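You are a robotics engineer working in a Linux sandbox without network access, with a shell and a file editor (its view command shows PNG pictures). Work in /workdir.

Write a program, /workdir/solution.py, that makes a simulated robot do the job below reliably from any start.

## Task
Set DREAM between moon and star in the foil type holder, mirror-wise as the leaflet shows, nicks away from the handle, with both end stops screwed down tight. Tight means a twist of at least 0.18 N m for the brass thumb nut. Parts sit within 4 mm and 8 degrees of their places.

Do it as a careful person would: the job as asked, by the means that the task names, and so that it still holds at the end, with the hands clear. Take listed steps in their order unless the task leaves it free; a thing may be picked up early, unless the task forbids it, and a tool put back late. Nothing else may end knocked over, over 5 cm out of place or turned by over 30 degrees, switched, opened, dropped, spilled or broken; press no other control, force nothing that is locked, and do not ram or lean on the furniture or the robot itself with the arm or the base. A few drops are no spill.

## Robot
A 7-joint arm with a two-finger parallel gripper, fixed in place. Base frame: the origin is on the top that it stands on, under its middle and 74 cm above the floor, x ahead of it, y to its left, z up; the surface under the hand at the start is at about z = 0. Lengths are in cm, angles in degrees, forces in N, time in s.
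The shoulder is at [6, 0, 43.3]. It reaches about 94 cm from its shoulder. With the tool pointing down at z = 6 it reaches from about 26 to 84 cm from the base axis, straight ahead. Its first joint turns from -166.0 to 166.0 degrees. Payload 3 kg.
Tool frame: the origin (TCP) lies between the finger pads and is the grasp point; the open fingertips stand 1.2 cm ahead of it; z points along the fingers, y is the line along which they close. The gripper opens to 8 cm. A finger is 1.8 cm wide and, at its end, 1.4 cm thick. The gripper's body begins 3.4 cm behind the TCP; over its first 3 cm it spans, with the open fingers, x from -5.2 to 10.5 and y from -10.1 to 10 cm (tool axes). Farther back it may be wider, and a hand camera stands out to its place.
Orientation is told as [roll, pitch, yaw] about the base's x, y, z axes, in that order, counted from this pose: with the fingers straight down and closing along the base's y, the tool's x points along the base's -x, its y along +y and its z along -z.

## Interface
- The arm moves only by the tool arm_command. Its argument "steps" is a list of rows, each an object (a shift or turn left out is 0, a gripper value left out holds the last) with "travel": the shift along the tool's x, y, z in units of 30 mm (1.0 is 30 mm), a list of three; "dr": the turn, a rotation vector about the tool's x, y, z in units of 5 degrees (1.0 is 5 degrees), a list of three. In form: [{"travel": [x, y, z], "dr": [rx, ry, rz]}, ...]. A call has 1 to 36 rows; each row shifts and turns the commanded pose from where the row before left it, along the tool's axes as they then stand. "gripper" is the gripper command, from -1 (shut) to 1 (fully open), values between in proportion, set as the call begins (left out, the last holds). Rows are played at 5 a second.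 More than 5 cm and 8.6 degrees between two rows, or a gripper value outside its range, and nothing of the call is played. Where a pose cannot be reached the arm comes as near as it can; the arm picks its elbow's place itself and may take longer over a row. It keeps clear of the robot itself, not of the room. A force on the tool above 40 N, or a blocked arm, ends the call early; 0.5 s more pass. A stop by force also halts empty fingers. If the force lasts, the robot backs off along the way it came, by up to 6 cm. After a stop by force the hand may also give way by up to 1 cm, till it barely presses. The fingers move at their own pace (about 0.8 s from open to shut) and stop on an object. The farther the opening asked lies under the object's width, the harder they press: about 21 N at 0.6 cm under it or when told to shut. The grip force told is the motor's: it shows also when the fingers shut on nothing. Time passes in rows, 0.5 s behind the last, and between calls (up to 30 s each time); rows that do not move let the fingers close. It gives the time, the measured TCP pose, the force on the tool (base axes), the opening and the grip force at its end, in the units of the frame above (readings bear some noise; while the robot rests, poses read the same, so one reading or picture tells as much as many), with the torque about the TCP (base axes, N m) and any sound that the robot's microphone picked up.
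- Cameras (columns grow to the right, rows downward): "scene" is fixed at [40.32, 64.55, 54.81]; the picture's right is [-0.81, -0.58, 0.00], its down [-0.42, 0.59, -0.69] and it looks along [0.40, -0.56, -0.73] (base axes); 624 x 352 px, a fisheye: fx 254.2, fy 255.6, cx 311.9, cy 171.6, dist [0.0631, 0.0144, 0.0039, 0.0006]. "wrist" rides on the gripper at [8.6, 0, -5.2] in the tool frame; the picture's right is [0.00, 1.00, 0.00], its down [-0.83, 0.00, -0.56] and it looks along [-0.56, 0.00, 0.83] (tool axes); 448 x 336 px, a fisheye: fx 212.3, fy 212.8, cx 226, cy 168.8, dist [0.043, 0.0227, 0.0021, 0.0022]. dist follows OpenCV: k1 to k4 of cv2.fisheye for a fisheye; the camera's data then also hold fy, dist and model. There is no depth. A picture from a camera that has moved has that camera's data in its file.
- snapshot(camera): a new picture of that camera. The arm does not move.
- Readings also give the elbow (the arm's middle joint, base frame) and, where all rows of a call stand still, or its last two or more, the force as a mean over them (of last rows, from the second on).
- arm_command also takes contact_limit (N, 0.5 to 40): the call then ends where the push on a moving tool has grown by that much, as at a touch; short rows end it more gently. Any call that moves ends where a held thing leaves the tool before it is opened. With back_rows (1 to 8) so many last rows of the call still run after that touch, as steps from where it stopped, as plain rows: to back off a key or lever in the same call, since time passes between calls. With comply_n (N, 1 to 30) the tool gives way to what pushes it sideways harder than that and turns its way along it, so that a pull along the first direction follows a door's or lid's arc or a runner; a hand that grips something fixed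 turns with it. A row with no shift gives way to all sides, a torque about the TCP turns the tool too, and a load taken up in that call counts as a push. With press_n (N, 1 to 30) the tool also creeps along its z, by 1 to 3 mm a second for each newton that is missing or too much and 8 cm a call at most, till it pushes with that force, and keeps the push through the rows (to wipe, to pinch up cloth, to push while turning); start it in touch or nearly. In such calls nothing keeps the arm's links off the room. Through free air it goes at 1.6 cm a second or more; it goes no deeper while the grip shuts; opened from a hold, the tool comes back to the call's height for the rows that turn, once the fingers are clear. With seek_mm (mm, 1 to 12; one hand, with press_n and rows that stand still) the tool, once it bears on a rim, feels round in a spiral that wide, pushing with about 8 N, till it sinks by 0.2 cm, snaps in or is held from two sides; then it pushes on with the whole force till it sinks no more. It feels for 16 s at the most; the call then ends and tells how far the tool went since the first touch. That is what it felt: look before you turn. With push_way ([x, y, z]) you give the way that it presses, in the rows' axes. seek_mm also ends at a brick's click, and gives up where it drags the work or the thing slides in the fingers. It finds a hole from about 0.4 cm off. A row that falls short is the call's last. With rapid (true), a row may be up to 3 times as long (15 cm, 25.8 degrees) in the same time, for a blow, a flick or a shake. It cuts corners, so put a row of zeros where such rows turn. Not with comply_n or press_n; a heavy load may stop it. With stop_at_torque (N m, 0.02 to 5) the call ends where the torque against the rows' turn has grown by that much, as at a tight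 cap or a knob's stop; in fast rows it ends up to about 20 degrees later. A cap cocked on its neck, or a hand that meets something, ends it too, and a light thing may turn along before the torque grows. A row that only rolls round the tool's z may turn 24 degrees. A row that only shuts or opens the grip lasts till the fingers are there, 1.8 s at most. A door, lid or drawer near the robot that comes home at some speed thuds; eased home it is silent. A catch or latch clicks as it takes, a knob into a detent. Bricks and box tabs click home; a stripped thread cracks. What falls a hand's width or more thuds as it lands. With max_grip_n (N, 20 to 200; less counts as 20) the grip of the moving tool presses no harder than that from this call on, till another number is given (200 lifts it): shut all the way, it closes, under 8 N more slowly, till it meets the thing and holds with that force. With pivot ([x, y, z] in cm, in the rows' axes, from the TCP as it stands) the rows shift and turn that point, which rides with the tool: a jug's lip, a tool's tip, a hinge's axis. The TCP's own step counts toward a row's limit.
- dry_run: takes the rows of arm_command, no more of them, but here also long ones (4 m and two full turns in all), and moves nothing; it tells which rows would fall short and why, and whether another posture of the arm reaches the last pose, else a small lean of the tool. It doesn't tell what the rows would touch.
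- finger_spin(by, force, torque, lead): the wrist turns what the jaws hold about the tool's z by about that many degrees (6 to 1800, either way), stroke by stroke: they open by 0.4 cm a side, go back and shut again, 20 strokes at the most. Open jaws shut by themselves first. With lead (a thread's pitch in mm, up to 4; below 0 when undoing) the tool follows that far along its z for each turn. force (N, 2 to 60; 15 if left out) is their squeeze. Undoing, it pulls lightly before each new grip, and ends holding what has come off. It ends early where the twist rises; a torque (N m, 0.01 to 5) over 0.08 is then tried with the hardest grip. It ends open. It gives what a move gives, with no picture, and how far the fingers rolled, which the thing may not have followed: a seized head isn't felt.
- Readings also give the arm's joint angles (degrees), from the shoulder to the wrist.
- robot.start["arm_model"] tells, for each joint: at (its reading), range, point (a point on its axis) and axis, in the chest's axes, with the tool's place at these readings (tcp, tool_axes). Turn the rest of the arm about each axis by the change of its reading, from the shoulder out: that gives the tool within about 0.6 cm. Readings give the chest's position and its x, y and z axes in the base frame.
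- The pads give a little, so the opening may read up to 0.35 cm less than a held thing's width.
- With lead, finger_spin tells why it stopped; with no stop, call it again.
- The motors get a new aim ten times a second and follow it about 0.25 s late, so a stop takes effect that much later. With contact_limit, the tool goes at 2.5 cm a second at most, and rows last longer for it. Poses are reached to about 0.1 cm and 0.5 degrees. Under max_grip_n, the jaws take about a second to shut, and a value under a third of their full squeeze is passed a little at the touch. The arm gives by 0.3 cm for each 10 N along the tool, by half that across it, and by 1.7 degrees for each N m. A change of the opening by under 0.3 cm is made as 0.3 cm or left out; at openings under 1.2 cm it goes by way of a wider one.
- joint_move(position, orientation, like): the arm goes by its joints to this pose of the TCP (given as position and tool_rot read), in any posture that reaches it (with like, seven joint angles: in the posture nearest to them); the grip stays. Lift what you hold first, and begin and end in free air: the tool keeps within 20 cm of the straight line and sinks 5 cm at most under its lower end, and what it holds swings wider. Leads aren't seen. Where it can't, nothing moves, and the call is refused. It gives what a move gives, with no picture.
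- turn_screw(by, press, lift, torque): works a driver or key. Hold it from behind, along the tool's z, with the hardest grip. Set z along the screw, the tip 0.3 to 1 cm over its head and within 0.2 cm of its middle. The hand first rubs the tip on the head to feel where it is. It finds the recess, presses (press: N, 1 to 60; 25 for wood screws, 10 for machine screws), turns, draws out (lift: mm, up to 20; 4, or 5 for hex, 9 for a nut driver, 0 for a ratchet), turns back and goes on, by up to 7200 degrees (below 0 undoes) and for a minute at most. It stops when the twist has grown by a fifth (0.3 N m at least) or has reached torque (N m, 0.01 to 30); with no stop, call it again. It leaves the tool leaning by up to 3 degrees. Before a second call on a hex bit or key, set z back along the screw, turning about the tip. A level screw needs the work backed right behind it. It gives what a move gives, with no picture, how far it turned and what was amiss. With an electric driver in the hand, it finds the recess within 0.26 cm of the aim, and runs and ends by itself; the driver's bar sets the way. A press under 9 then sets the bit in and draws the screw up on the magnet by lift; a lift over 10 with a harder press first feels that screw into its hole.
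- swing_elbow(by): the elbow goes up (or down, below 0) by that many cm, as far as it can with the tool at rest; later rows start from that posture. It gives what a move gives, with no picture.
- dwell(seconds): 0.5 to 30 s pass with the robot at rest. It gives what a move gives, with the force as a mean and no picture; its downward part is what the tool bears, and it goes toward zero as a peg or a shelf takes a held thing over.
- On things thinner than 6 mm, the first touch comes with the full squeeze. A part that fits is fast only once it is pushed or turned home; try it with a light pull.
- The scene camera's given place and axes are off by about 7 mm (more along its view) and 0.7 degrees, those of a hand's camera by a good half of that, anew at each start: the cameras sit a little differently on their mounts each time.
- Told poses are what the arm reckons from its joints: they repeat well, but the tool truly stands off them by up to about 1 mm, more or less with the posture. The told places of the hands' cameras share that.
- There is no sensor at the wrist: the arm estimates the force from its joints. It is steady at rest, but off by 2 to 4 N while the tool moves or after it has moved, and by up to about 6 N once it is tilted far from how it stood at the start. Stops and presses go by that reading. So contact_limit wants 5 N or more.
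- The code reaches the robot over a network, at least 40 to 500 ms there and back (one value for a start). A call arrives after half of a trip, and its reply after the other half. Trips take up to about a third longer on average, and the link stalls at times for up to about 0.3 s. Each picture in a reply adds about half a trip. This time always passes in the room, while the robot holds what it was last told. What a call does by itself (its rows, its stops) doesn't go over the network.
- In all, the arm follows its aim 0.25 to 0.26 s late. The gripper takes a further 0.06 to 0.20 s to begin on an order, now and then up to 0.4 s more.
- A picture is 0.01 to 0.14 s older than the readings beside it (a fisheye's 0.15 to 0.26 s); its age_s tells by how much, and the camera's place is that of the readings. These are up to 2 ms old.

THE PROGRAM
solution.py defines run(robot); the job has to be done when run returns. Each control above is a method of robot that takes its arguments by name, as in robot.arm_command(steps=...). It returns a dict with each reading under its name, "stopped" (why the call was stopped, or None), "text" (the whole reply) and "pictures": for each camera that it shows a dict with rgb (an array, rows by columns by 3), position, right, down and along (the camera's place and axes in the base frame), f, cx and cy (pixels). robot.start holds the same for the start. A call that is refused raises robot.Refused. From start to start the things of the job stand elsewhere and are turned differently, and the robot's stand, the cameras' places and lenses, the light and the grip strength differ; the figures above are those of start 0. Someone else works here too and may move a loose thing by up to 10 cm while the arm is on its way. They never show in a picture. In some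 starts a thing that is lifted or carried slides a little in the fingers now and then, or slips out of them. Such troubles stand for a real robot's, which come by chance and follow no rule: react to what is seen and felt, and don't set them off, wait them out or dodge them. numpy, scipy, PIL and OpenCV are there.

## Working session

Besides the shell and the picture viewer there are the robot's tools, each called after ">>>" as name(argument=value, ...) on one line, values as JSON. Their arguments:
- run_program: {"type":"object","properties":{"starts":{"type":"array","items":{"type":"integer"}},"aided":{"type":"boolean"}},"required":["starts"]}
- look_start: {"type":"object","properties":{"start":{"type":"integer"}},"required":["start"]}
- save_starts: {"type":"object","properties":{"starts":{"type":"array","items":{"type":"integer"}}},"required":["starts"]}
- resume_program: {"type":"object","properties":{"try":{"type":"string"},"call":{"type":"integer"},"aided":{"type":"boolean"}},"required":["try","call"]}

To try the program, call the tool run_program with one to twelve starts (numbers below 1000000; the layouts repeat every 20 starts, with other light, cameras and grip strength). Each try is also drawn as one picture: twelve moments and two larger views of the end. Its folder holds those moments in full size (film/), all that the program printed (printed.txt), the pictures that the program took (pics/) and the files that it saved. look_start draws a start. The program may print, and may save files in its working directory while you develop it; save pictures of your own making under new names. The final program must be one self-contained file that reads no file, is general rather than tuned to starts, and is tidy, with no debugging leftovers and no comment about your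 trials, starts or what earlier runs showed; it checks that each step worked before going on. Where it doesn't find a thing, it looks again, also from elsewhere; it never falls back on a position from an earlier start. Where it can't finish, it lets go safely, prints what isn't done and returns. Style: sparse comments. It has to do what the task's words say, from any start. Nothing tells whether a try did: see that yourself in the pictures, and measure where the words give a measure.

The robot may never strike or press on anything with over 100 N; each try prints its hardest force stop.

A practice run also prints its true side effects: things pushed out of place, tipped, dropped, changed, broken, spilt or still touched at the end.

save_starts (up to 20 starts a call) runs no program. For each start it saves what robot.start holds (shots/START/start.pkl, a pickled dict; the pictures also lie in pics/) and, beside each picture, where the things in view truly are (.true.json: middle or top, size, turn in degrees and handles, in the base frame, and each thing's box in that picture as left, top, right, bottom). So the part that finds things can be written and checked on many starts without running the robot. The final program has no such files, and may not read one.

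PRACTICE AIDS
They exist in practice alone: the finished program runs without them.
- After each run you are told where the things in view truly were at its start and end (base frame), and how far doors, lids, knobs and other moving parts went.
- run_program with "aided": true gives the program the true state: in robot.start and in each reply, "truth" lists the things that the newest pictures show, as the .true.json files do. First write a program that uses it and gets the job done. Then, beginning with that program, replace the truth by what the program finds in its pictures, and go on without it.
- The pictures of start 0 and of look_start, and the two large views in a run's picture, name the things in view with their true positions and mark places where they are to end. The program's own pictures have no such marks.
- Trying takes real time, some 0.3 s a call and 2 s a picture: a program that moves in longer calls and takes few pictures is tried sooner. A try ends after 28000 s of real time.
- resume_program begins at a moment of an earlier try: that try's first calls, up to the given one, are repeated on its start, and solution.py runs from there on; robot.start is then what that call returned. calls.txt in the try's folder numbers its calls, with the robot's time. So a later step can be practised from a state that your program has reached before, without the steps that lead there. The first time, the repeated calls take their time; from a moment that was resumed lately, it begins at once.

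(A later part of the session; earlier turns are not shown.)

View /workdir/runs/002_start1/pics/000_scene.png

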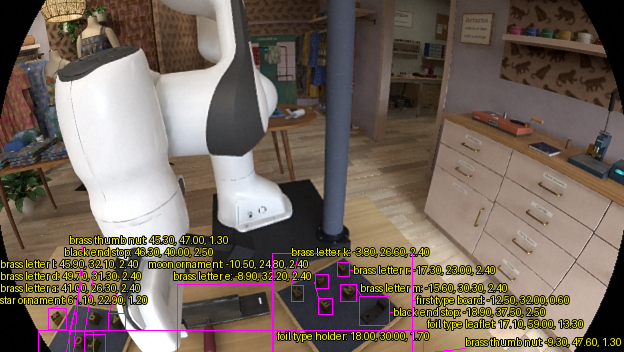

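View /workdir/runs/002_start1/pics/000_wrist.png

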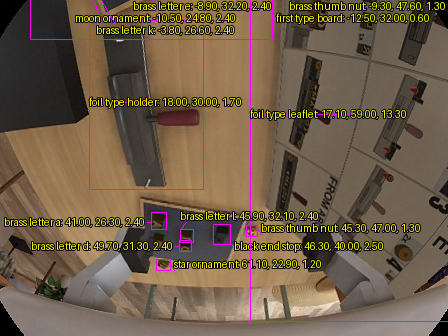

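```bash
cd /workdir && cat > tab.py <<'E'
import json,pickle,sys
for s in range(20):
    d=pickle.load(open(f'shots/{s}/start.pkl','rb'))
    T={}
    for c in ('scene','wrist'):
        for t in json.load(open(f'shots/{s}/pics/000_{c}.true.json'))['things']:
            T[(t['name'],tuple(t.get('centre',t.get('top',[0]))))]=t
    print('==',s,d['position'],d['tool_rot'],d['joint angles'],'scene',d['pictures']['scene']['position'],d['pictures']['scene']['along'], 'wf',d['pictures']['wrist']['f'],d['pictures']['wrist']['rgb'].shape, d['chest position'])
    for k in sorted(T):
        t=T[k]
        print('   ',t['name'][:20].ljust(20),k[1],t['size'],t['yaw'],t['tilt'],{a:b for a,b in t.items() if a not in('name','centre','size','yaw','tilt','box','foot_top_z')} or '')
E
python3 tab.py > tab.txt; head -c 29000 tab.txt
```

```text
== 0 [14.91, 49.4, 30.69] [0.0, 0.0, -0.1] [79.3, 2.6, 0.5, 135.6, -0.1, 41.9, 79.9] scene [40.32 64.55 54.81] [ 0.3998 -0.5592 -0.7263] wf 212.3 (336, 448, 3) [-0.0, 0.01, 43.31]
    black end stop       (-2.7, 42.2, 2.5) [6.4, 2.5, 2.6] 45.0 0 
    black end stop       (60.7, 41.5, 2.5) [6.4, 2.5, 2.6] -5.0 0 
    brass letter a       (57.2, 27.2, 2.4) [2.3, 2.5, 2.3] -11.0 0 
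    brass letter d       (66.7, 32.6, 2.4) [2.2, 2.5, 2.3] -170.0 0 
    brass letter e       (6.6, 31.2, 2.4) [1.8, 2.5, 2.3] 3.0 0 
    brass letter k       (9.8, 24.3, 2.4) [2.0, 2.5, 2.3] -3.0 0 
    brass letter m       (-0.4, 31.6, 2.4) [2.6, 2.5, 2.3] -180.0 0 
    brass letter r       (-4.2, 25.1, 2.4) [2.0, 2.5, 2.3] -9.0 0 
    brass thumb nut      (8.1, 42.7, 2.2) [2.6, 2.6, 2.0] 110.0 0 
    brass thumb nut      (77.5, 27.4, 1.3) [2.6, 2.6, 2.0] 82.0 90 
    dollar coin          (8.0, 79.0, 18.1) [2.6, 2.6, 0.2] -90.0 0 
    first type board     (3.2, 32.2, 0.6) [23.0, 24.0, 1.2] -3.0 0 
    foil type holder     (33.0, 30.0, 1.7) [28.9, 14.2, 3.4] 0.0 0 
    foil type leaflet    (33.0, 60.0, 13.3) [42.0, 19.3, 26.5] 0.0 0 
    moon ornament        (2.8, 24.7, 2.4) [1.9, 2.5, 2.3] 84.0 0 
    star ornament        (70.0, 16.2, 1.2) [2.4, 2.5, 2.3] -69.0 0 
== 1 [15.25, 41.29, 27.63] [0.0, 0.0, 0.0] [74.2, -5.5, 3.3, 151.4, 0.6, 34.1, 76.9] scene [ 4.77 64.31 55.03] [-0.2805 -0.8429 -0.4591] wf 212.3 (336, 448, 3) [-0.01, 0.02, 43.31]
    black end stop       (-18.9, 37.5, 2.5) [6.4, 2.5, 2.6] 15.0 0 
    black end stop       (46.3, 40.0, 2.5) [6.4, 2.5, 2.6] -13.0 0 
    brass letter a       (41.0, 26.3, 2.4) [2.3, 2.5, 2.3] -19.0 0 
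    brass letter d       (49.7, 31.3, 2.4) [2.2, 2.5, 2.3] -7.0 0 
    brass letter e       (-8.9, 32.2, 2.4) [1.8, 2.5, 2.3] 21.0 0 
    brass letter k       (-3.8, 26.6, 2.4) [2.0, 2.5, 2.3] 15.0 0 
    brass letter l       (45.9, 32.1, 2.4) [1.6, 2.5, 2.3] 170.0 0 
    brass letter m       (-15.6, 30.3, 2.4) [2.6, 2.5, 2.3] -162.0 0 
    brass letter r       (-17.3, 23.0, 2.4) [2.0, 2.5, 2.3] 9.0 0 
    brass thumb nut      (-9.3, 47.6, 1.3) [2.6, 2.6, 2.0] -164.0 90 
    brass thumb nut      (45.3, 47.0, 1.3) [2.6, 2.6, 2.0] 169.0 90 
    first type board     (-12.5, 32.0, 0.6) [23.0, 24.0, 1.2] 15.0 0 
    foil type holder     (18.0, 30.0, 1.7) [28.9, 14.2, 3.4] 0.0 0 
    foil type leaflet    (17.1, 59.0, 13.3) [42.0, 19.3, 26.5] 1.0 0 
    moon ornament        (-10.5, 24.8, 2.4) [1.9, 2.5, 2.3] 102.0 0 
    star ornament        (61.1, 22.9, 1.2) [2.4, 2.5, 2.3] 46.0 0 
== 2 [45.49, 5.72, 29.4] [0.1, 0.0, -0.1] [6.0, -12.0, 2.4, 155.2, 1.0, 36.8, 7.7] scene [39.91 49.84 54.61] [-0.1157 -0.1962 -0.9737] wf 212.3 (336, 448, 3) [0.01, -0.0, 43.31]
    black end stop       (-3.1, 39.8, 2.5) [6.4, 2.5, 2.6] 86.0 0 
    black end stop       (64.5, 35.7, 2.5) [6.4, 2.5, 2.6] 80.0 0 
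    brass letter a       (62.7, 21.0, 2.4) [2.3, 2.5, 2.3] -1.0 0 
    brass letter d       (72.6, 28.6, 2.4) [2.2, 2.5, 2.3] -79.0 0 
    brass letter e       (5.8, 32.0, 2.4) [1.8, 2.5, 2.3] -1.0 0 
    brass letter l       (65.6, 28.0, 2.4) [1.6, 2.5, 2.3] -172.0 0 
    brass letter m       (-1.2, 32.8, 2.4) [2.6, 2.5, 2.3] 176.0 0 
    brass letter p       (69.7, 21.6, 2.4) [1.8, 2.5, 2.3] 2.0 0 
    brass letter r       (-5.4, 26.6, 2.4) [2.0, 2.5, 2.3] -13.0 0 
    brass thumb nut      (-9.5, 42.0, 1.0) [2.6, 2.6, 2.0] 93.0 0 
    brass thumb nut      (63.2, 47.6, 1.0) [2.6, 2.6, 2.0] 126.0 0 
    foil type holder     (33.0, 30.0, 1.7) [28.9, 14.2, 3.4] 0.0 0 
    moon ornament        (1.5, 25.8, 2.4) [1.9, 2.5, 2.3] 80.0 0 
    second type board    (69.0, 29.1, 0.6) [23.0, 24.0, 1.2] 5.0 0 
    star ornament        (70.5, 15.5, 1.2) [2.4, 2.5, 2.3] 172.0 0 
== 3 [48.71, 27.69, 27.04] [0.0, -0.1, 0.1] [33.1, 7.8, -0.1, 135.4, -0.1, 36.8, 33.0] scene [22.29 64.41 70.93] [ 0.3548 -0.7295 -0.5848] wf 212.3 (336, 448, 3) [0.0, 0.01, 43.3]
    black end stop       (-8.1, 38.0, 2.5) [6.4, 2.5, 2.6] -6.0 0 
    black end stop       (50.1, 40.0, 2.5) [6.4, 2.5, 2.6] 127.0 0 
    brass letter a       (51.4, 23.7, 2.4) [2.3, 2.5, 2.3] -6.0 0 
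    brass letter d       (61.8, 30.5, 2.4) [2.2, 2.5, 2.3] -84.0 0 
    brass letter e       (-0.7, 29.4, 2.4) [1.8, 2.5, 2.3] 0.0 0 
    brass letter l       (54.8, 30.4, 2.4) [1.6, 2.5, 2.3] -177.0 0 
    brass letter m       (-7.6, 30.1, 2.4) [2.6, 2.5, 2.3] 177.0 0 
    brass letter p       (58.4, 23.8, 2.4) [1.8, 2.5, 2.3] -3.0 0 
    brass letter r       (-11.8, 23.8, 2.4) [2.0, 2.5, 2.3] -12.0 0 
    brass thumb nut      (-12.2, 48.0, 1.0) [2.6, 2.6, 2.0] -141.0 0 
    brass thumb nut      (49.3, 28.4, 2.2) [2.6, 2.6, 2.0] 82.0 0 
    foil type holder     (28.0, 30.0, 1.7) [28.9, 14.2, 3.4] 0.0 0 
    foil type leaflet    (32.1, 58.2, 13.3) [42.0, 19.3, 26.5] 3.0 0 
    moon ornament        (-4.8, 23.1, 2.4) [1.9, 2.5, 2.3] 81.0 0 
    second type board    (58.3, 31.3, 0.6) [23.0, 24.0, 1.2] 0.0 0 
    star ornament        (44.6, 24.2, 1.2) [2.4, 2.5, 2.3] 143.0 90 
== 4 [28.32, 39.39, 31.58] [0.0, 0.0, 0.0] [56.9, -6.1, 3.6, 144.6, 0.6, 41.4, 60.0] scene [ 4.75 64.6  54.84] [-0.3122 -0.4896 -0.8142] wf 212.3 (336, 448, 3) [0.02, 0.02, 43.29]
    black end stop       (-19.8, 36.7, 2.5) [6.4, 2.5, 2.6] 141.0 0 
    black end stop       (44.2, 40.0, 2.5) [6.4, 2.5, 2.6] 0.0 0 
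    brass letter a       (43.7, 27.5, 2.4) [2.3, 2.5, 2.3] 115.0 0 
    brass letter d       (54.4, 34.1, 2.4) [2.2, 2.5, 2.3] -105.0 0 
    brass letter e       (-7.8, 33.0, 2.4) [1.8, 2.5, 2.3] 59.0 0 
    brass letter l       (45.5, 32.2, 2.4) [1.6, 2.5, 2.3] -177.0 0 
    brass letter m       (-15.8, 30.4, 2.4) [2.6, 2.5, 2.3] -172.0 0 
    brass letter p       (49.0, 25.5, 2.4) [1.8, 2.5, 2.3] -3.0 0 
    brass letter r       (-18.7, 23.4, 2.4) [2.0, 2.5, 2.3] -1.0 0 
    brass thumb nut      (-11.3, 39.0, 2.2) [2.6, 2.6, 2.0] 152.0 0 
    brass thumb nut      (45.2, 47.3, 1.0) [2.6, 2.6, 2.0] 9.0 0 
    foil type holder     (18.0, 30.0, 1.7) [28.9, 14.2, 3.4] 0.0 0 
    foil type leaflet    (13.7, 58.9, 13.3) [42.0, 19.3, 26.5] 2.0 0 
    moon ornament        (-11.8, 24.1, 2.4) [1.9, 2.5, 2.3] 92.0 0 
    second type board    (49.0, 33.0, 0.6) [23.0, 24.0, 1.2] 0.0 0 
    star ornament        (38.2, 19.6, 1.2) [2.4, 2.5, 2.3] 178.0 0 
== 5 [-4.44, 39.95, 29.33] [0.1, 0.2, 0.1] [52.6, -15.7, 54.4, 152.2, 20.8, 38.9, 89.4] scene [ 39.39 -64.64  71.01] [-0.7518  0.4494 -0.4826] wf 212.3 (336, 448, 3) [0.01, -0.0, 43.3]
    black end stop       (-37.0, 11.2, 2.5) [6.4, 2.5, 2.6] 179.0 0 
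    black end stop       (11.6, 57.3, 2.5) [6.4, 2.5, 2.6] 47.0 0 
    brass letter a       (20.6, 45.7, 2.4) [2.3, 2.5, 2.3] 41.0 0 
    brass letter d       (22.9, 58.0, 2.4) [2.2, 2.5, 2.3] -37.0 0 
    brass letter e       (-24.5, 14.7, 2.4) [1.8, 2.5, 2.3] 55.0 0 
    brass letter l       (18.1, 52.9, 2.4) [1.6, 2.5, 2.3] -130.0 0 
    brass letter m       (-29.1, 9.4, 2.4) [2.6, 2.5, 2.3] -128.0 0 
    brass letter p       (25.4, 50.8, 2.4) [1.8, 2.5, 2.3] 44.0 0 
    brass letter r       (-26.4, 2.4, 2.4) [2.0, 2.5, 2.3] 43.0 0 
    brass thumb nut      (2.7, 64.6, 1.0) [2.6, 2.6, 2.0] -14.0 0 
    foil type holder     (-1.4, 33.9, 1.7) [28.9, 14.2, 3.4] 45.0 0 
    foil type leaflet    (-21.0, 53.6, 13.3) [42.0, 19.3, 26.5] 45.0 0 
    moon ornament        (-21.8, 7.6, 2.4) [1.9, 2.5, 2.3] 136.0 0 
    second type board    (20.0, 56.0, 0.6) [23.0, 24.0, 1.2] 47.0 0 
    star ornament        (23.2, 39.1, 1.2) [2.4, 2.5, 2.3] -83.0 0 
== 6 [14.07, 39.93, 34.9] [0.0, 0.0, -0.1] [77.3, -17.5, 1.3, 150.8, 0.6, 46.8, 78.2] scene [40.1  64.77 54.73] [ 0.1266 -0.279  -0.9519] wf 212.3 (336, 448, 3) [-0.01, 0.01, 43.29]
    black end stop       (-9.2, 39.7, 2.5) [6.4, 2.5, 2.6] 139.0 0 
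    black end stop       (59.2, 39.2, 2.5) [6.4, 2.5, 2.6] 1.0 0 
    brass letter a       (58.8, 24.1, 2.4) [2.3, 2.5, 2.3] 147.0 0 
    brass letter d       (65.0, 31.0, 2.4) [2.2, 2.5, 2.3] -80.0 0 
    brass letter e       (-2.5, 28.8, 2.4) [1.8, 2.5, 2.3] -1.0 0 
    brass letter k       (0.1, 21.7, 2.4) [2.0, 2.5, 2.3] -7.0 0 
    brass letter m       (-7.8, 29.7, 2.4) [2.6, 2.5, 2.3] -27.0 0 
    brass letter r       (-13.8, 23.5, 2.4) [2.0, 2.5, 2.3] -13.0 0 
    brass thumb nut      (-3.0, 35.1, 2.2) [2.6, 2.6, 2.0] -26.0 0 
    brass thumb nut      (56.5, 30.3, 2.2) [2.6, 2.6, 2.0] -158.0 0 
    dollar coin          (3.0, 79.0, 18.1) [2.6, 2.6, 0.2] -90.0 0 
    first type board     (-5.8, 30.0, 0.6) [23.0, 24.0, 1.2] -7.0 0 
    foil type holder     (28.0, 30.0, 1.7) [28.9, 14.2, 3.4] 0.0 0 
    foil type leaflet    (27.1, 56.9, 13.3) [42.0, 19.3, 26.5] 1.0 0 
    moon ornament        (-6.8, 22.6, 2.4) [1.9, 2.5, 2.3] 80.0 0 
    star ornament        (54.5, 16.5, 1.2) [2.4, 2.5, 2.3] -59.0 0 
== 7 [19.24, 44.56, 27.44] [0.0, 0.0, 0.0] [72.8, 1.0, 0.6, 143.8, 0.0, 35.2, 73.5] scene [40.34 64.43 54.94] [ 0.4127 -0.6979 -0.5853] wf 212.3 (336, 448, 3) [-0.0, 0.01, 43.29]
    black end stop       (8.2, 38.3, 2.5) [6.4, 2.5, 2.6] -5.0 0 
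    black end stop       (65.4, 40.2, 2.5) [6.4, 2.5, 2.6] -141.0 0 
    brass letter a       (68.2, 25.0, 2.4) [2.3, 2.5, 2.3] 2.0 0 
    brass letter d       (77.6, 33.2, 2.4) [2.2, 2.5, 2.3] -76.0 0 
    brass letter e       (15.9, 29.8, 2.4) [1.8, 2.5, 2.3] 1.0 0 
    brass letter k       (18.8, 22.9, 2.4) [2.0, 2.5, 2.3] -5.0 0 
    brass letter m       (8.9, 30.4, 2.4) [2.6, 2.5, 2.3] 178.0 0 
    brass letter r       (4.9, 24.0, 2.4) [2.0, 2.5, 2.3] -11.0 0 
    brass thumb nut      (1.0, 45.1, 1.0) [2.6, 2.6, 2.0] -147.0 0 
    brass thumb nut      (76.6, 44.9, 2.2) [2.6, 2.6, 2.0] 150.0 0 
    dollar coin          (18.0, 79.0, 18.1) [2.6, 2.6, 0.2] -90.0 0 
    first type board     (12.4, 30.9, 0.6) [23.0, 24.0, 1.2] -5.0 0 
    foil type holder     (43.0, 30.0, 1.7) [28.9, 14.2, 3.4] 0.0 0 
    foil type leaflet    (41.9, 60.1, 13.3) [42.0, 19.3, 26.5] 1.0 0 
    moon ornament        (11.8, 23.4, 2.4) [1.9, 2.5, 2.3] 82.0 0 
    star ornament        (79.6, 15.5, 1.2) [2.4, 2.5, 2.3] -154.0 0 
== 8 [48.21, -5.22, 27.91] [0.0, 0.0, -0.1] [21.8, -6.3, -29.5, 150.9, -5.5, 34.7, -2.9] scene [ 5.72 64.79 70.43] [ 0.585  -0.1761 -0.7917] wf 212.3 (336, 448, 3) [-0.01, 0.02, 43.31]
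    black end stop       (-6.1, 40.1, 2.5) [6.4, 2.5, 2.6] 114.0 0 
    black end stop       (59.2, 40.0, 2.5) [6.4, 2.5, 2.6] 0.0 0 
    brass letter a       (57.0, 25.5, 2.4) [2.3, 2.5, 2.3] -6.0 0 
    brass letter d       (67.5, 32.2, 2.4) [2.2, 2.5, 2.3] -84.0 0 
    brass letter e       (2.4, 31.2, 2.4) [1.8, 2.5, 2.3] -104.0 0 
    brass letter m       (-3.2, 30.7, 2.4) [2.6, 2.5, 2.3] 179.0 0 
    brass letter p       (64.0, 25.5, 2.4) [1.8, 2.5, 2.3] -3.0 0 
    brass letter r       (-7.1, 24.3, 2.4) [2.0, 2.5, 2.3] -10.0 0 
    brass thumb nut      (-2.6, 48.5, 1.0) [2.6, 2.6, 2.0] -154.0 0 
    brass thumb nut      (77.8, 43.7, 1.0) [2.6, 2.6, 2.0] -71.0 0 
    foil type holder     (33.0, 30.0, 1.7) [28.9, 14.2, 3.4] 0.0 0 
    moon ornament        (-0.1, 23.8, 2.4) [1.9, 2.5, 2.3] 83.0 0 
    star ornament        (63.2, 17.3, 1.2) [2.4, 2.5, 2.3] -87.0 0 
== 9 [43.39, -4.34, 31.98] [0.0, 0.0, 0.0] [-6.1, -19.7, -0.5, 158.0, -0.3, 41.7, -6.4] scene [21.97 65.04 70.59] [-0.0358  0.0511 -0.9981] wf 212.3 (336, 448, 3) [0.0, -0.02, 43.29]
    black end stop       (-7.2, 41.7, 2.5) [6.4, 2.5, 2.6] -174.0 0 
    black end stop       (60.6, 40.4, 2.5) [6.4, 2.5, 2.6] -3.0 0 
    brass letter a       (57.7, 26.0, 2.4) [2.3, 2.5, 2.3] -9.0 0 
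    brass letter d       (68.5, 32.2, 2.4) [2.2, 2.5, 2.3] -87.0 0 
    brass letter e       (3.4, 32.7, 2.4) [1.8, 2.5, 2.3] 4.0 0 
    brass letter m       (-3.6, 32.9, 2.4) [2.6, 2.5, 2.3] -179.0 0 
    brass letter r       (-7.3, 26.3, 2.4) [2.0, 2.5, 2.3] -8.0 0 
    brass thumb nut      (3.4, 40.9, 2.2) [2.6, 2.6, 2.0] 64.0 0 
    brass thumb nut      (76.4, 36.7, 2.2) [2.6, 2.6, 2.0] 15.0 7 
    foil type holder     (33.0, 30.0, 1.7) [28.9, 14.2, 3.4] 0.0 0 
    moon ornament        (-0.3, 26.1, 2.4) [1.9, 2.5, 2.3] 85.0 0 
    star ornament        (56.0, 19.1, 1.2) [2.4, 2.5, 2.3] -33.0 90 
== 10 [48.51, -0.43, 28.09] [0.0, 0.0, -0.1] [7.7, -5.9, -8.5, 151.0, -1.5, 34.9, 0.6] scene [21.91 49.41 54.86] [-0.1108 -0.7164 -0.6889] wf 212.3 (336, 448, 3) [-0.01, -0.02, 43.29]
    black end stop       (-13.1, 37.3, 2.5) [6.4, 2.5, 2.6] -11.0 0 
    black end stop       (49.8, 37.6, 2.5) [6.4, 2.5, 2.6] -150.0 0 
    brass letter a       (49.2, 22.8, 2.4) [2.3, 2.5, 2.3] 71.0 0 
    brass letter d       (58.7, 30.6, 2.4) [2.2, 2.5, 2.3] -89.0 0 
    brass letter e       (-4.7, 27.6, 2.4) [1.8, 2.5, 2.3] 169.0 0 
    brass letter l       (51.7, 31.1, 2.4) [1.6, 2.5, 2.3] 178.0 0 
    brass letter m       (-14.9, 29.7, 2.4) [2.6, 2.5, 2.3] 163.0 0 
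    brass letter p       (54.7, 24.2, 2.4) [1.8, 2.5, 2.3] -8.0 0 
    brass letter r       (-18.0, 23.5, 2.4) [2.0, 2.5, 2.3] -17.0 0 
    brass thumb nut      (-5.5, 49.3, 1.0) [2.6, 2.6, 2.0] -142.0 0 
    brass thumb nut      (55.1, 45.2, 1.3) [2.6, 2.6, 2.0] 177.0 90 
    foil type holder     (23.0, 30.0, 1.7) [28.9, 14.2, 3.4] 0.0 0 
    moon ornament        (-11.1, 22.2, 2.4) [1.9, 2.5, 2.3] 76.0 0 
    second type board    (55.3, 31.7, 0.6) [23.0, 24.0, 1.2] -5.0 0 
    star ornament        (47.3, 18.2, 1.2) [2.4, 2.5, 2.3] -153.0 0 
== 11 [62.61, 24.3, 27.52] [0.0, 0.0, 0.0] [22.8, 22.5, 0.5, 112.2, -0.3, 45.4, 23.5] scene [40.1  49.8  54.63] [ 0.1244 -0.2424 -0.9622] wf 212.3 (336, 448, 3) [0.01, -0.02, 43.31]
    black end stop       (-12.6, 41.3, 2.5) [6.4, 2.5, 2.6] 101.0 0 
    black end stop       (53.5, 35.6, 2.5) [6.4, 2.5, 2.6] 6.0 0 
    brass letter a       (52.9, 20.9, 2.4) [2.3, 2.5, 2.3] 0.0 0 
    brass letter d       (59.9, 29.5, 2.4) [2.2, 2.5, 2.3] 69.0 0 
    brass letter e       (-3.4, 31.2, 2.4) [1.8, 2.5, 2.3] -57.0 0 
    brass letter l       (55.7, 28.0, 2.4) [1.6, 2.5, 2.3] -171.0 0 
    brass letter m       (-9.0, 32.1, 2.4) [2.6, 2.5, 2.3] -179.0 0 
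    brass letter p       (59.9, 21.7, 2.4) [1.8, 2.5, 2.3] 3.0 0 
    brass letter r       (-12.8, 25.5, 2.4) [2.0, 2.5, 2.3] -8.0 0 
    brass thumb nut      (-3.3, 38.1, 2.2) [2.6, 2.6, 2.0] 49.0 0 
    brass thumb nut      (70.8, 41.5, 1.3) [2.6, 2.6, 2.0] 94.0 90 
    foil type holder     (28.0, 30.0, 1.7) [28.9, 14.2, 3.4] 0.0 0 
    moon ornament        (-5.8, 25.2, 2.4) [1.9, 2.5, 2.3] 85.0 0 
    second type board    (59.0, 29.1, 0.6) [23.0, 24.0, 1.2] 6.0 0 
    star ornament        (69.3, 19.7, 2.4) [2.4, 2.5, 2.3] 67.0 0 
== 12 [38.62, 29.43, 26.71] [0.0, 0.0, 0.0] [40.8, -1.7, 1.3, 148.7, 0.1, 33.0, 42.0] scene [22.32 64.34 55.04] [ 0.3834 -0.8024 -0.4574] wf 212.3 (336, 448, 3) [-0.01, 0.01, 43.32]
    black end stop       (-3.7, 36.3, 2.5) [6.4, 2.5, 2.6] 138.0 0 
    black end stop       (59.3, 42.5, 2.5) [6.4, 2.5, 2.6] 51.0 0 
    brass letter a       (57.3, 26.4, 2.4) [2.3, 2.5, 2.3] -14.0 0 
    brass letter d       (68.6, 31.5, 2.4) [2.2, 2.5, 2.3] -92.0 0 
    brass letter e       (5.0, 29.4, 2.4) [1.8, 2.5, 2.3] 5.0 0 
    brass letter l       (61.7, 32.5, 2.4) [1.6, 2.5, 2.3] 175.0 0 
    brass letter m       (-2.0, 29.5, 2.4) [2.6, 2.5, 2.3] -178.0 0 
    brass letter p       (64.2, 25.4, 2.4) [1.8, 2.5, 2.3] -11.0 0 
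    brass letter r       (-5.6, 22.9, 2.4) [2.0, 2.5, 2.3] -7.0 0 
    brass thumb nut      (6.4, 33.6, 2.2) [2.6, 2.6, 2.0] 1.0 0 
    brass thumb nut      (74.9, 41.2, 2.2) [2.6, 2.6, 2.0] 170.0 0 
    foil type holder     (33.0, 30.0, 1.7) [28.9, 14.2, 3.4] 0.0 0 
    foil type leaflet    (28.7, 56.6, 13.3) [42.0, 19.3, 26.5] -3.0 0 
    moon ornament        (1.4, 22.8, 2.4) [1.9, 2.5, 2.3] 86.0 0 
    second type board    (65.3, 32.8, 0.6) [23.0, 24.0, 1.2] -8.0 0 
    star ornament        (70.6, 16.2, 1.2) [2.4, 2.5, 2.3] 65.0 0 
== 13 [29.86, 38.23, 28.07] [0.0, 0.0, -0.1] [57.3, -1.9, 0.8, 146.3, 0.0, 35.7, 58.0] scene [21.83 64.29 55.06] [-0.2017 -0.8774 -0.4353] wf 212.3 (336, 448, 3) [-0.02, -0.01, 43.31]
    black end stop       (-14.0, 38.8, 2.5) [6.4, 2.5, 2.6] 37.0 0 
    black end stop       (54.1, 39.5, 2.5) [6.4, 2.5, 2.6] 10.0 0 
    brass letter a       (54.5, 24.8, 2.4) [2.3, 2.5, 2.3] 4.0 0 
    brass letter d       (63.4, 34.6, 2.4) [2.2, 2.5, 2.3] -43.0 0 
    brass letter e       (-3.3, 31.5, 2.4) [1.8, 2.5, 2.3] 9.0 0 
    brass letter k       (0.5, 25.0, 2.4) [2.0, 2.5, 2.3] 3.0 0 
    brass letter l       (56.8, 32.0, 2.4) [1.6, 2.5, 2.3] -167.0 0 
    brass letter m       (-10.3, 31.2, 2.4) [2.6, 2.5, 2.3] -174.0 0 
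    brass letter r       (-13.5, 24.3, 2.4) [2.0, 2.5, 2.3] -3.0 0 
    brass thumb nut      (-1.8, 42.5, 2.2) [2.6, 2.6, 2.0] -99.0 0 
    brass thumb nut      (52.8, 46.3, 1.3) [2.6, 2.6, 2.0] 6.0 90 
    foil type holder     (28.0, 30.0, 1.7) [28.9, 14.2, 3.4] 0.0 0 
    foil type leaflet    (24.5, 60.5, 13.3) [42.0, 19.3, 26.5] 0.0 0 
    moon ornament        (-6.5, 24.6, 2.4) [1.9, 2.5, 2.3] 90.0 0 
    second type board    (60.1, 33.4, 0.6) [23.0, 24.0, 1.2] 10.0 0 
    star ornament        (61.9, 16.4, 1.2) [2.4, 2.5, 2.3] 114.0 0 
== 14 [10.38, 53.98, 30.76] [0.0, 0.0, 0.1] [85.7, 8.3, -0.3, 127.7, 0.1, 44.0, 85.3] scene [39.74 49.61 70.76] [-0.318  -0.4859 -0.8141] wf 212.3 (336, 448, 3) [-0.0, 0.0, 43.31]
    banded goose print b (11.0, 87.0, 19.8) [8.0, 15.0, 3.6] -90.0 0 
    black end stop       (-13.4, 39.7, 2.5) [6.4, 2.5, 2.6] 41.0 0 
    black end stop       (51.9, 39.8, 2.5) [6.4, 2.5, 2.6] -9.0 0 
    brass letter a       (46.6, 26.2, 2.4) [2.3, 2.5, 2.3] 95.0 0 
    brass letter d       (58.9, 30.9, 2.4) [2.2, 2.5, 2.3] -93.0 0 
    brass letter e       (-8.3, 29.0, 2.4) [1.8, 2.5, 2.3] -5.0 0 
    brass letter m       (-16.0, 32.2, 2.4) [2.6, 2.5, 2.3] -91.0 0 
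    brass letter r       (-19.8, 24.3, 2.4) [2.0, 2.5, 2.3] -17.0 0 
    brass thumb nut      (-10.9, 49.8, 1.0) [2.6, 2.6, 2.0] -46.0 0 
    brass thumb nut      (68.2, 28.9, 1.3) [2.6, 2.6, 2.0] -98.0 90 
    dollar coin          (-2.0, 79.0, 18.1) [2.6, 2.6, 0.2] -90.0 0 
    dollar coin          (-2.0, 85.0, 18.1) [2.6, 2.6, 0.2] -90.0 0 
    foil type holder     (27.8, 26.6, 1.7) [28.9, 14.2, 3.4] -115.0 0 
    foil type leaflet    (29.5, 58.6, 13.3) [42.0, 19.3, 26.5] -4.0 0 
    moon ornament        (-12.9, 23.0, 2.4) [1.9, 2.5, 2.3] 76.0 0 
    star ornament        (63.0, 19.6, 2.4) [2.4, 2.5, 2.3] 163.0 7 
== 15 [46.86, 12.54, 29.41] [0.0, 0.0, 0.0] [14.6, -7.3, 2.5, 150.1, 0.5, 37.2, 16.7] scene [ 4.98 49.39 70.87] [-0.0232 -0.7432 -0.6687] wf 212.3 (336, 448, 3) [-0.02, -0.01, 43.29]
    black end stop       (-7.3, 38.8, 2.5) [6.4, 2.5, 2.6] 4.0 0 
    black end stop       (51.2, 39.2, 2.5) [6.4, 2.5, 2.6] 152.0 0 
    brass letter a       (52.0, 25.5, 2.4) [2.3, 2.5, 2.3] -6.0 0 
    brass letter d       (62.5, 32.2, 2.4) [2.2, 2.5, 2.3] -84.0 0 
    brass letter e       (2.4, 32.0, 2.4) [1.8, 2.5, 2.3] 106.0 0 
    brass letter l       (55.5, 32.2, 2.4) [1.6, 2.5, 2.3] -177.0 0 
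    brass letter m       (-5.4, 31.1, 2.4) [2.6, 2.5, 2.3] -173.0 0 
    brass letter p       (59.0, 25.5, 2.4) [1.8, 2.5, 2.3] -3.0 0 
    brass letter r       (-8.4, 24.2, 2.4) [2.0, 2.5, 2.3] -2.0 0 
    brass thumb nut      (-15.7, 36.5, 1.0) [2.6, 2.6, 2.0] 46.0 0 
    brass thumb nut      (71.8, 47.1, 1.0) [2.6, 2.6, 2.0] -178.0 0 
    foil type holder     (28.0, 30.0, 1.7) [28.9, 14.2, 3.4] 0.0 0 
    moon ornament        (-1.5, 24.7, 2.4) [1.9, 2.5, 2.3] 91.0 0 
    second type board    (59.0, 33.0, 0.6) [23.0, 24.0, 1.2] 0.0 0 
    star ornament        (65.5, 17.5, 1.2) [2.4, 2.5, 2.3] 84.0 0 
== 16 [32.62, 38.84, 35.18] [0.1, 0.0, -0.1] [52.7, -7.0, 2.9, 139.4, 0.5, 47.5, 55.3] scene [ 5.38 64.48 54.92] [ 0.4636 -0.6478 -0.6045] wf 212.3 (336, 448, 3) [-0.01, -0.01, 43.3]
    black end stop       (-8.6, 40.6, 2.5) [6.4, 2.5, 2.6] -50.0 0 
    black end stop       (57.2, 40.1, 2.5) [6.4, 2.5, 2.6] 3.0 0 
    brass letter a       (55.7, 25.5, 2.4) [2.3, 2.5, 2.3] -3.0 0 
    brass letter d       (62.5, 31.2, 2.4) [2.2, 2.5, 2.3] -163.0 0 
    brass letter e       (1.4, 32.5, 2.4) [1.8, 2.5, 2.3] 9.0 0 
    brass letter k       (5.2, 26.0, 2.4) [2.0, 2.5, 2.3] 3.0 0 
    brass letter l       (58.9, 32.4, 2.4) [1.6, 2.5, 2.3] -174.0 0 
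    brass letter m       (-5.6, 32.2, 2.4) [2.6, 2.5, 2.3] -174.0 0 
    brass letter r       (-8.8, 25.4, 2.4) [2.0, 2.5, 2.3] -3.0 0 
    brass thumb nut      (5.1, 44.3, 2.2) [2.6, 2.6, 2.0] -73.0 0 
    brass thumb nut      (72.0, 45.2, 2.2) [2.6, 2.6, 2.0] 149.0 7 
    foil type holder     (33.0, 30.0, 1.7) [28.9, 14.2, 3.4] 0.0 0 
    foil type leaflet    (34.2, 58.4, 13.3) [42.0, 19.3, 26.5] 2.0 0 
    moon ornament        (-1.8, 25.7, 2.4) [1.9, 2.5, 2.3] 90.0 0 
    star ornament        (60.2, 18.7, 1.2) [2.4, 2.5, 2.3] -152.0 90 
== 17 [32.41, 40.28, 32.78] [0.0, 0.0, 0.1] [54.8, -2.8, 2.0, 138.6, 0.1, 44.2, 56.6] scene [40.09 64.25 55.11] [ 0.112  -0.9212 -0.3725] wf 212.3 (336, 448, 3) [-0.01, 0.02, 43.3]
    black end stop       (6.3, 38.7, 2.5) [6.4, 2.5, 2.6] -7.0 0 
    black end stop       (69.9, 39.5, 2.5) [6.4, 2.5, 2.6] -2.0 0 
    brass letter a       (67.1, 25.1, 2.4) [2.3, 2.5, 2.3] -8.0 0 
    brass letter d       (74.2, 29.7, 2.4) [2.2, 2.5, 2.3] -179.0 0 
    brass letter e       (13.6, 30.0, 2.4) [1.8, 2.5, 2.3] -1.0 0 
    brass letter k       (16.3, 23.0, 2.4) [2.0, 2.5, 2.3] -7.0 0 
    brass letter m       (6.7, 30.8, 2.4) [2.6, 2.5, 2.3] 176.0 0 
    brass letter r       (2.4, 24.6, 2.4) [2.0, 2.5, 2.3] -13.0 0 
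    brass thumb nut      (10.7, 47.5, 1.0) [2.6, 2.6, 2.0] 98.0 0 
    brass thumb nut      (61.7, 28.5, 1.2) [2.6, 2.6, 2.0] -115.0 14 
    first type board     (10.2, 31.2, 0.6) [23.0, 24.0, 1.2] -7.0 0 
    foil type holder     (43.0, 30.0, 1.7) [28.9, 14.2, 3.4] 0.0 0 
    foil type leaflet    (42.7, 57.5, 13.3) [42.0, 19.3, 26.5] 4.0 0 
    moon ornament        (9.4, 23.8, 2.4) [1.9, 2.5, 2.3] 80.0 0 
    star ornament        (86.7, 19.0, 1.2) [2.4, 2.5, 2.3] -38.0 0 
== 18 [46.86, -3.37, 30.01] [0.0, 0.0, -0.1] [9.7, -11.3, -15.0, 152.9, -4.7, 38.2, -1.2] scene [40.1  64.24 55.11] [ 0.1291 -0.9217 -0.3657] wf 212.3 (336, 448, 3) [-0.01, -0.01, 43.3]
    black end stop       (7.4, 39.3, 2.5) [6.4, 2.5, 2.6] -150.0 0 
    black end stop       (68.5, 38.1, 2.5) [6.4, 2.5, 2.6] 10.0 0 
    brass letter a       (68.8, 23.4, 2.4) [2.3, 2.5, 2.3] 4.0 0 
    brass letter d       (78.0, 30.0, 2.4) [2.2, 2.5, 2.3] -91.0 0 
    brass letter e       (19.1, 31.1, 2.4) [1.8, 2.5, 2.3] -101.0 0 
    brass letter m       (11.3, 30.3, 2.4) [2.6, 2.5, 2.3] -177.0 0 
    brass letter r       (7.9, 23.6, 2.4) [2.0, 2.5, 2.3] -6.0 0 
    brass thumb nut      (14.5, 48.5, 1.0) [2.6, 2.6, 2.0] 132.0 0 
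    brass thumb nut      (83.2, 30.1, 2.2) [2.6, 2.6, 2.0] 141.0 0 
    foil type holder     (43.0, 30.0, 1.7) [28.9, 14.2, 3.4] 0.0 0 
    moon ornament        (14.9, 23.6, 2.4) [1.9, 2.5, 2.3] 87.0 0 
    star ornament        (61.6, 20.7, 1.3) [2.4, 2.5, 2.3] 89.0 90 
== 19 [47.77, -8.49, 28.14] [0.0, 0.0, -0.1] [30.8, -7.8, -43.4, 150.7, -9.2, 35.4, -4.8] scene [ 5.33 49.94 70.68] [ 0.4082 -0.0715 -0.9101] wf 212.3 (336, 448, 3) [-0.0, 0.01, 43.29]
    black end stop       (-6.1, 40.5, 2.5) [6.4, 2.5, 2.6] 2.0 0 
    black end stop       (53.3, 39.8, 2.5) [6.4, 2.5, 2.6] -3.0 0 
    brass letter a       (49.5, 26.8, 2.4) [2.3, 2.5, 2.3] -72.0 0 
    brass letter d       (61.1, 31.6, 2.4) [2.2, 2.5, 2.3] -87.0 0 
    brass letter e       (2.5, 33.1, 2.4) [1.8, 2.5, 2.3] 8.0 0 
    brass letter m       (-4.5, 32.8, 2.4) [2.6, 2.5, 2.3] -175.0 0 
    brass letter p       (57.3, 25.1, 2.4) [1.8, 2.5, 2.3] -6.0 0 
    brass letter r       (-7.7, 26.0, 2.4) [2.0, 2.5, 2.3] -4.0 0 
    brass thumb nut      (-14.2, 37.5, 1.3) [2.6, 2.6, 2.0] -86.0 90 
    brass thumb nut      (67.8, 36.7, 2.2) [2.6, 2.6, 2.0] -110.0 0 
    foil type holder     (28.0, 30.0, 1.7) [28.9, 14.2, 3.4] 0.0 0 
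    moon ornament        (-0.7, 26.2, 2.4) [1.9, 2.5, 2.3] 89.0 0 
    star ornament        (57.3, 16.5, 1.2) [2.4, 2.5, 2.3] -6.0 0 
```

```bash
cd /workdir && mkdir -p v && python3 -c "
import cv2,numpy as np
for c,n in (('scene',3),('wrist',4)):
    im=[cv2.imread(f'shots/{s}/pics/000_{c}.png') for s in range(20)]
    print([i.shape for i in im])
    for j in range(2):
        ims=im[j*12:(j+1)*12]
        while len(ims)%n: ims.append(np.zeros_like(im[0]))
        cv2.imwrite(f'v/{c}_{j}.png',np.vstack([np.hstack(ims[i:i+n]) for i in range(0,len(ims),n)]))
"
```

```text
[(352, 624, 3), (352, 624, 3), (352, 624, 3), (352, 624, 3), (352, 624, 3), (352, 624, 3), (352, 624, 3), (352, 624, 3), (352, 624, 3), (352, 624, 3), (352, 624, 3), (352, 624, 3), (352, 624, 3), (352, 624, 3), (352, 624, 3), (352, 624, 3), (352, 624, 3), (352, 624, 3), (352, 624, 3), (352, 624, 3)]
[(336, 448, 3), (336, 448, 3), (336, 448, 3), (336, 448, 3), (336, 448, 3), (336, 448, 3), (336, 448, 3), (336, 448, 3), (336, 448, 3), (336, 448, 3), (336, 448, 3), (336, 448, 3), (336, 448, 3), (336, 448, 3), (336, 448, 3), (336, 448, 3), (336, 448, 3), (336, 448, 3), (336, 448, 3), (336, 448, 3)]
```

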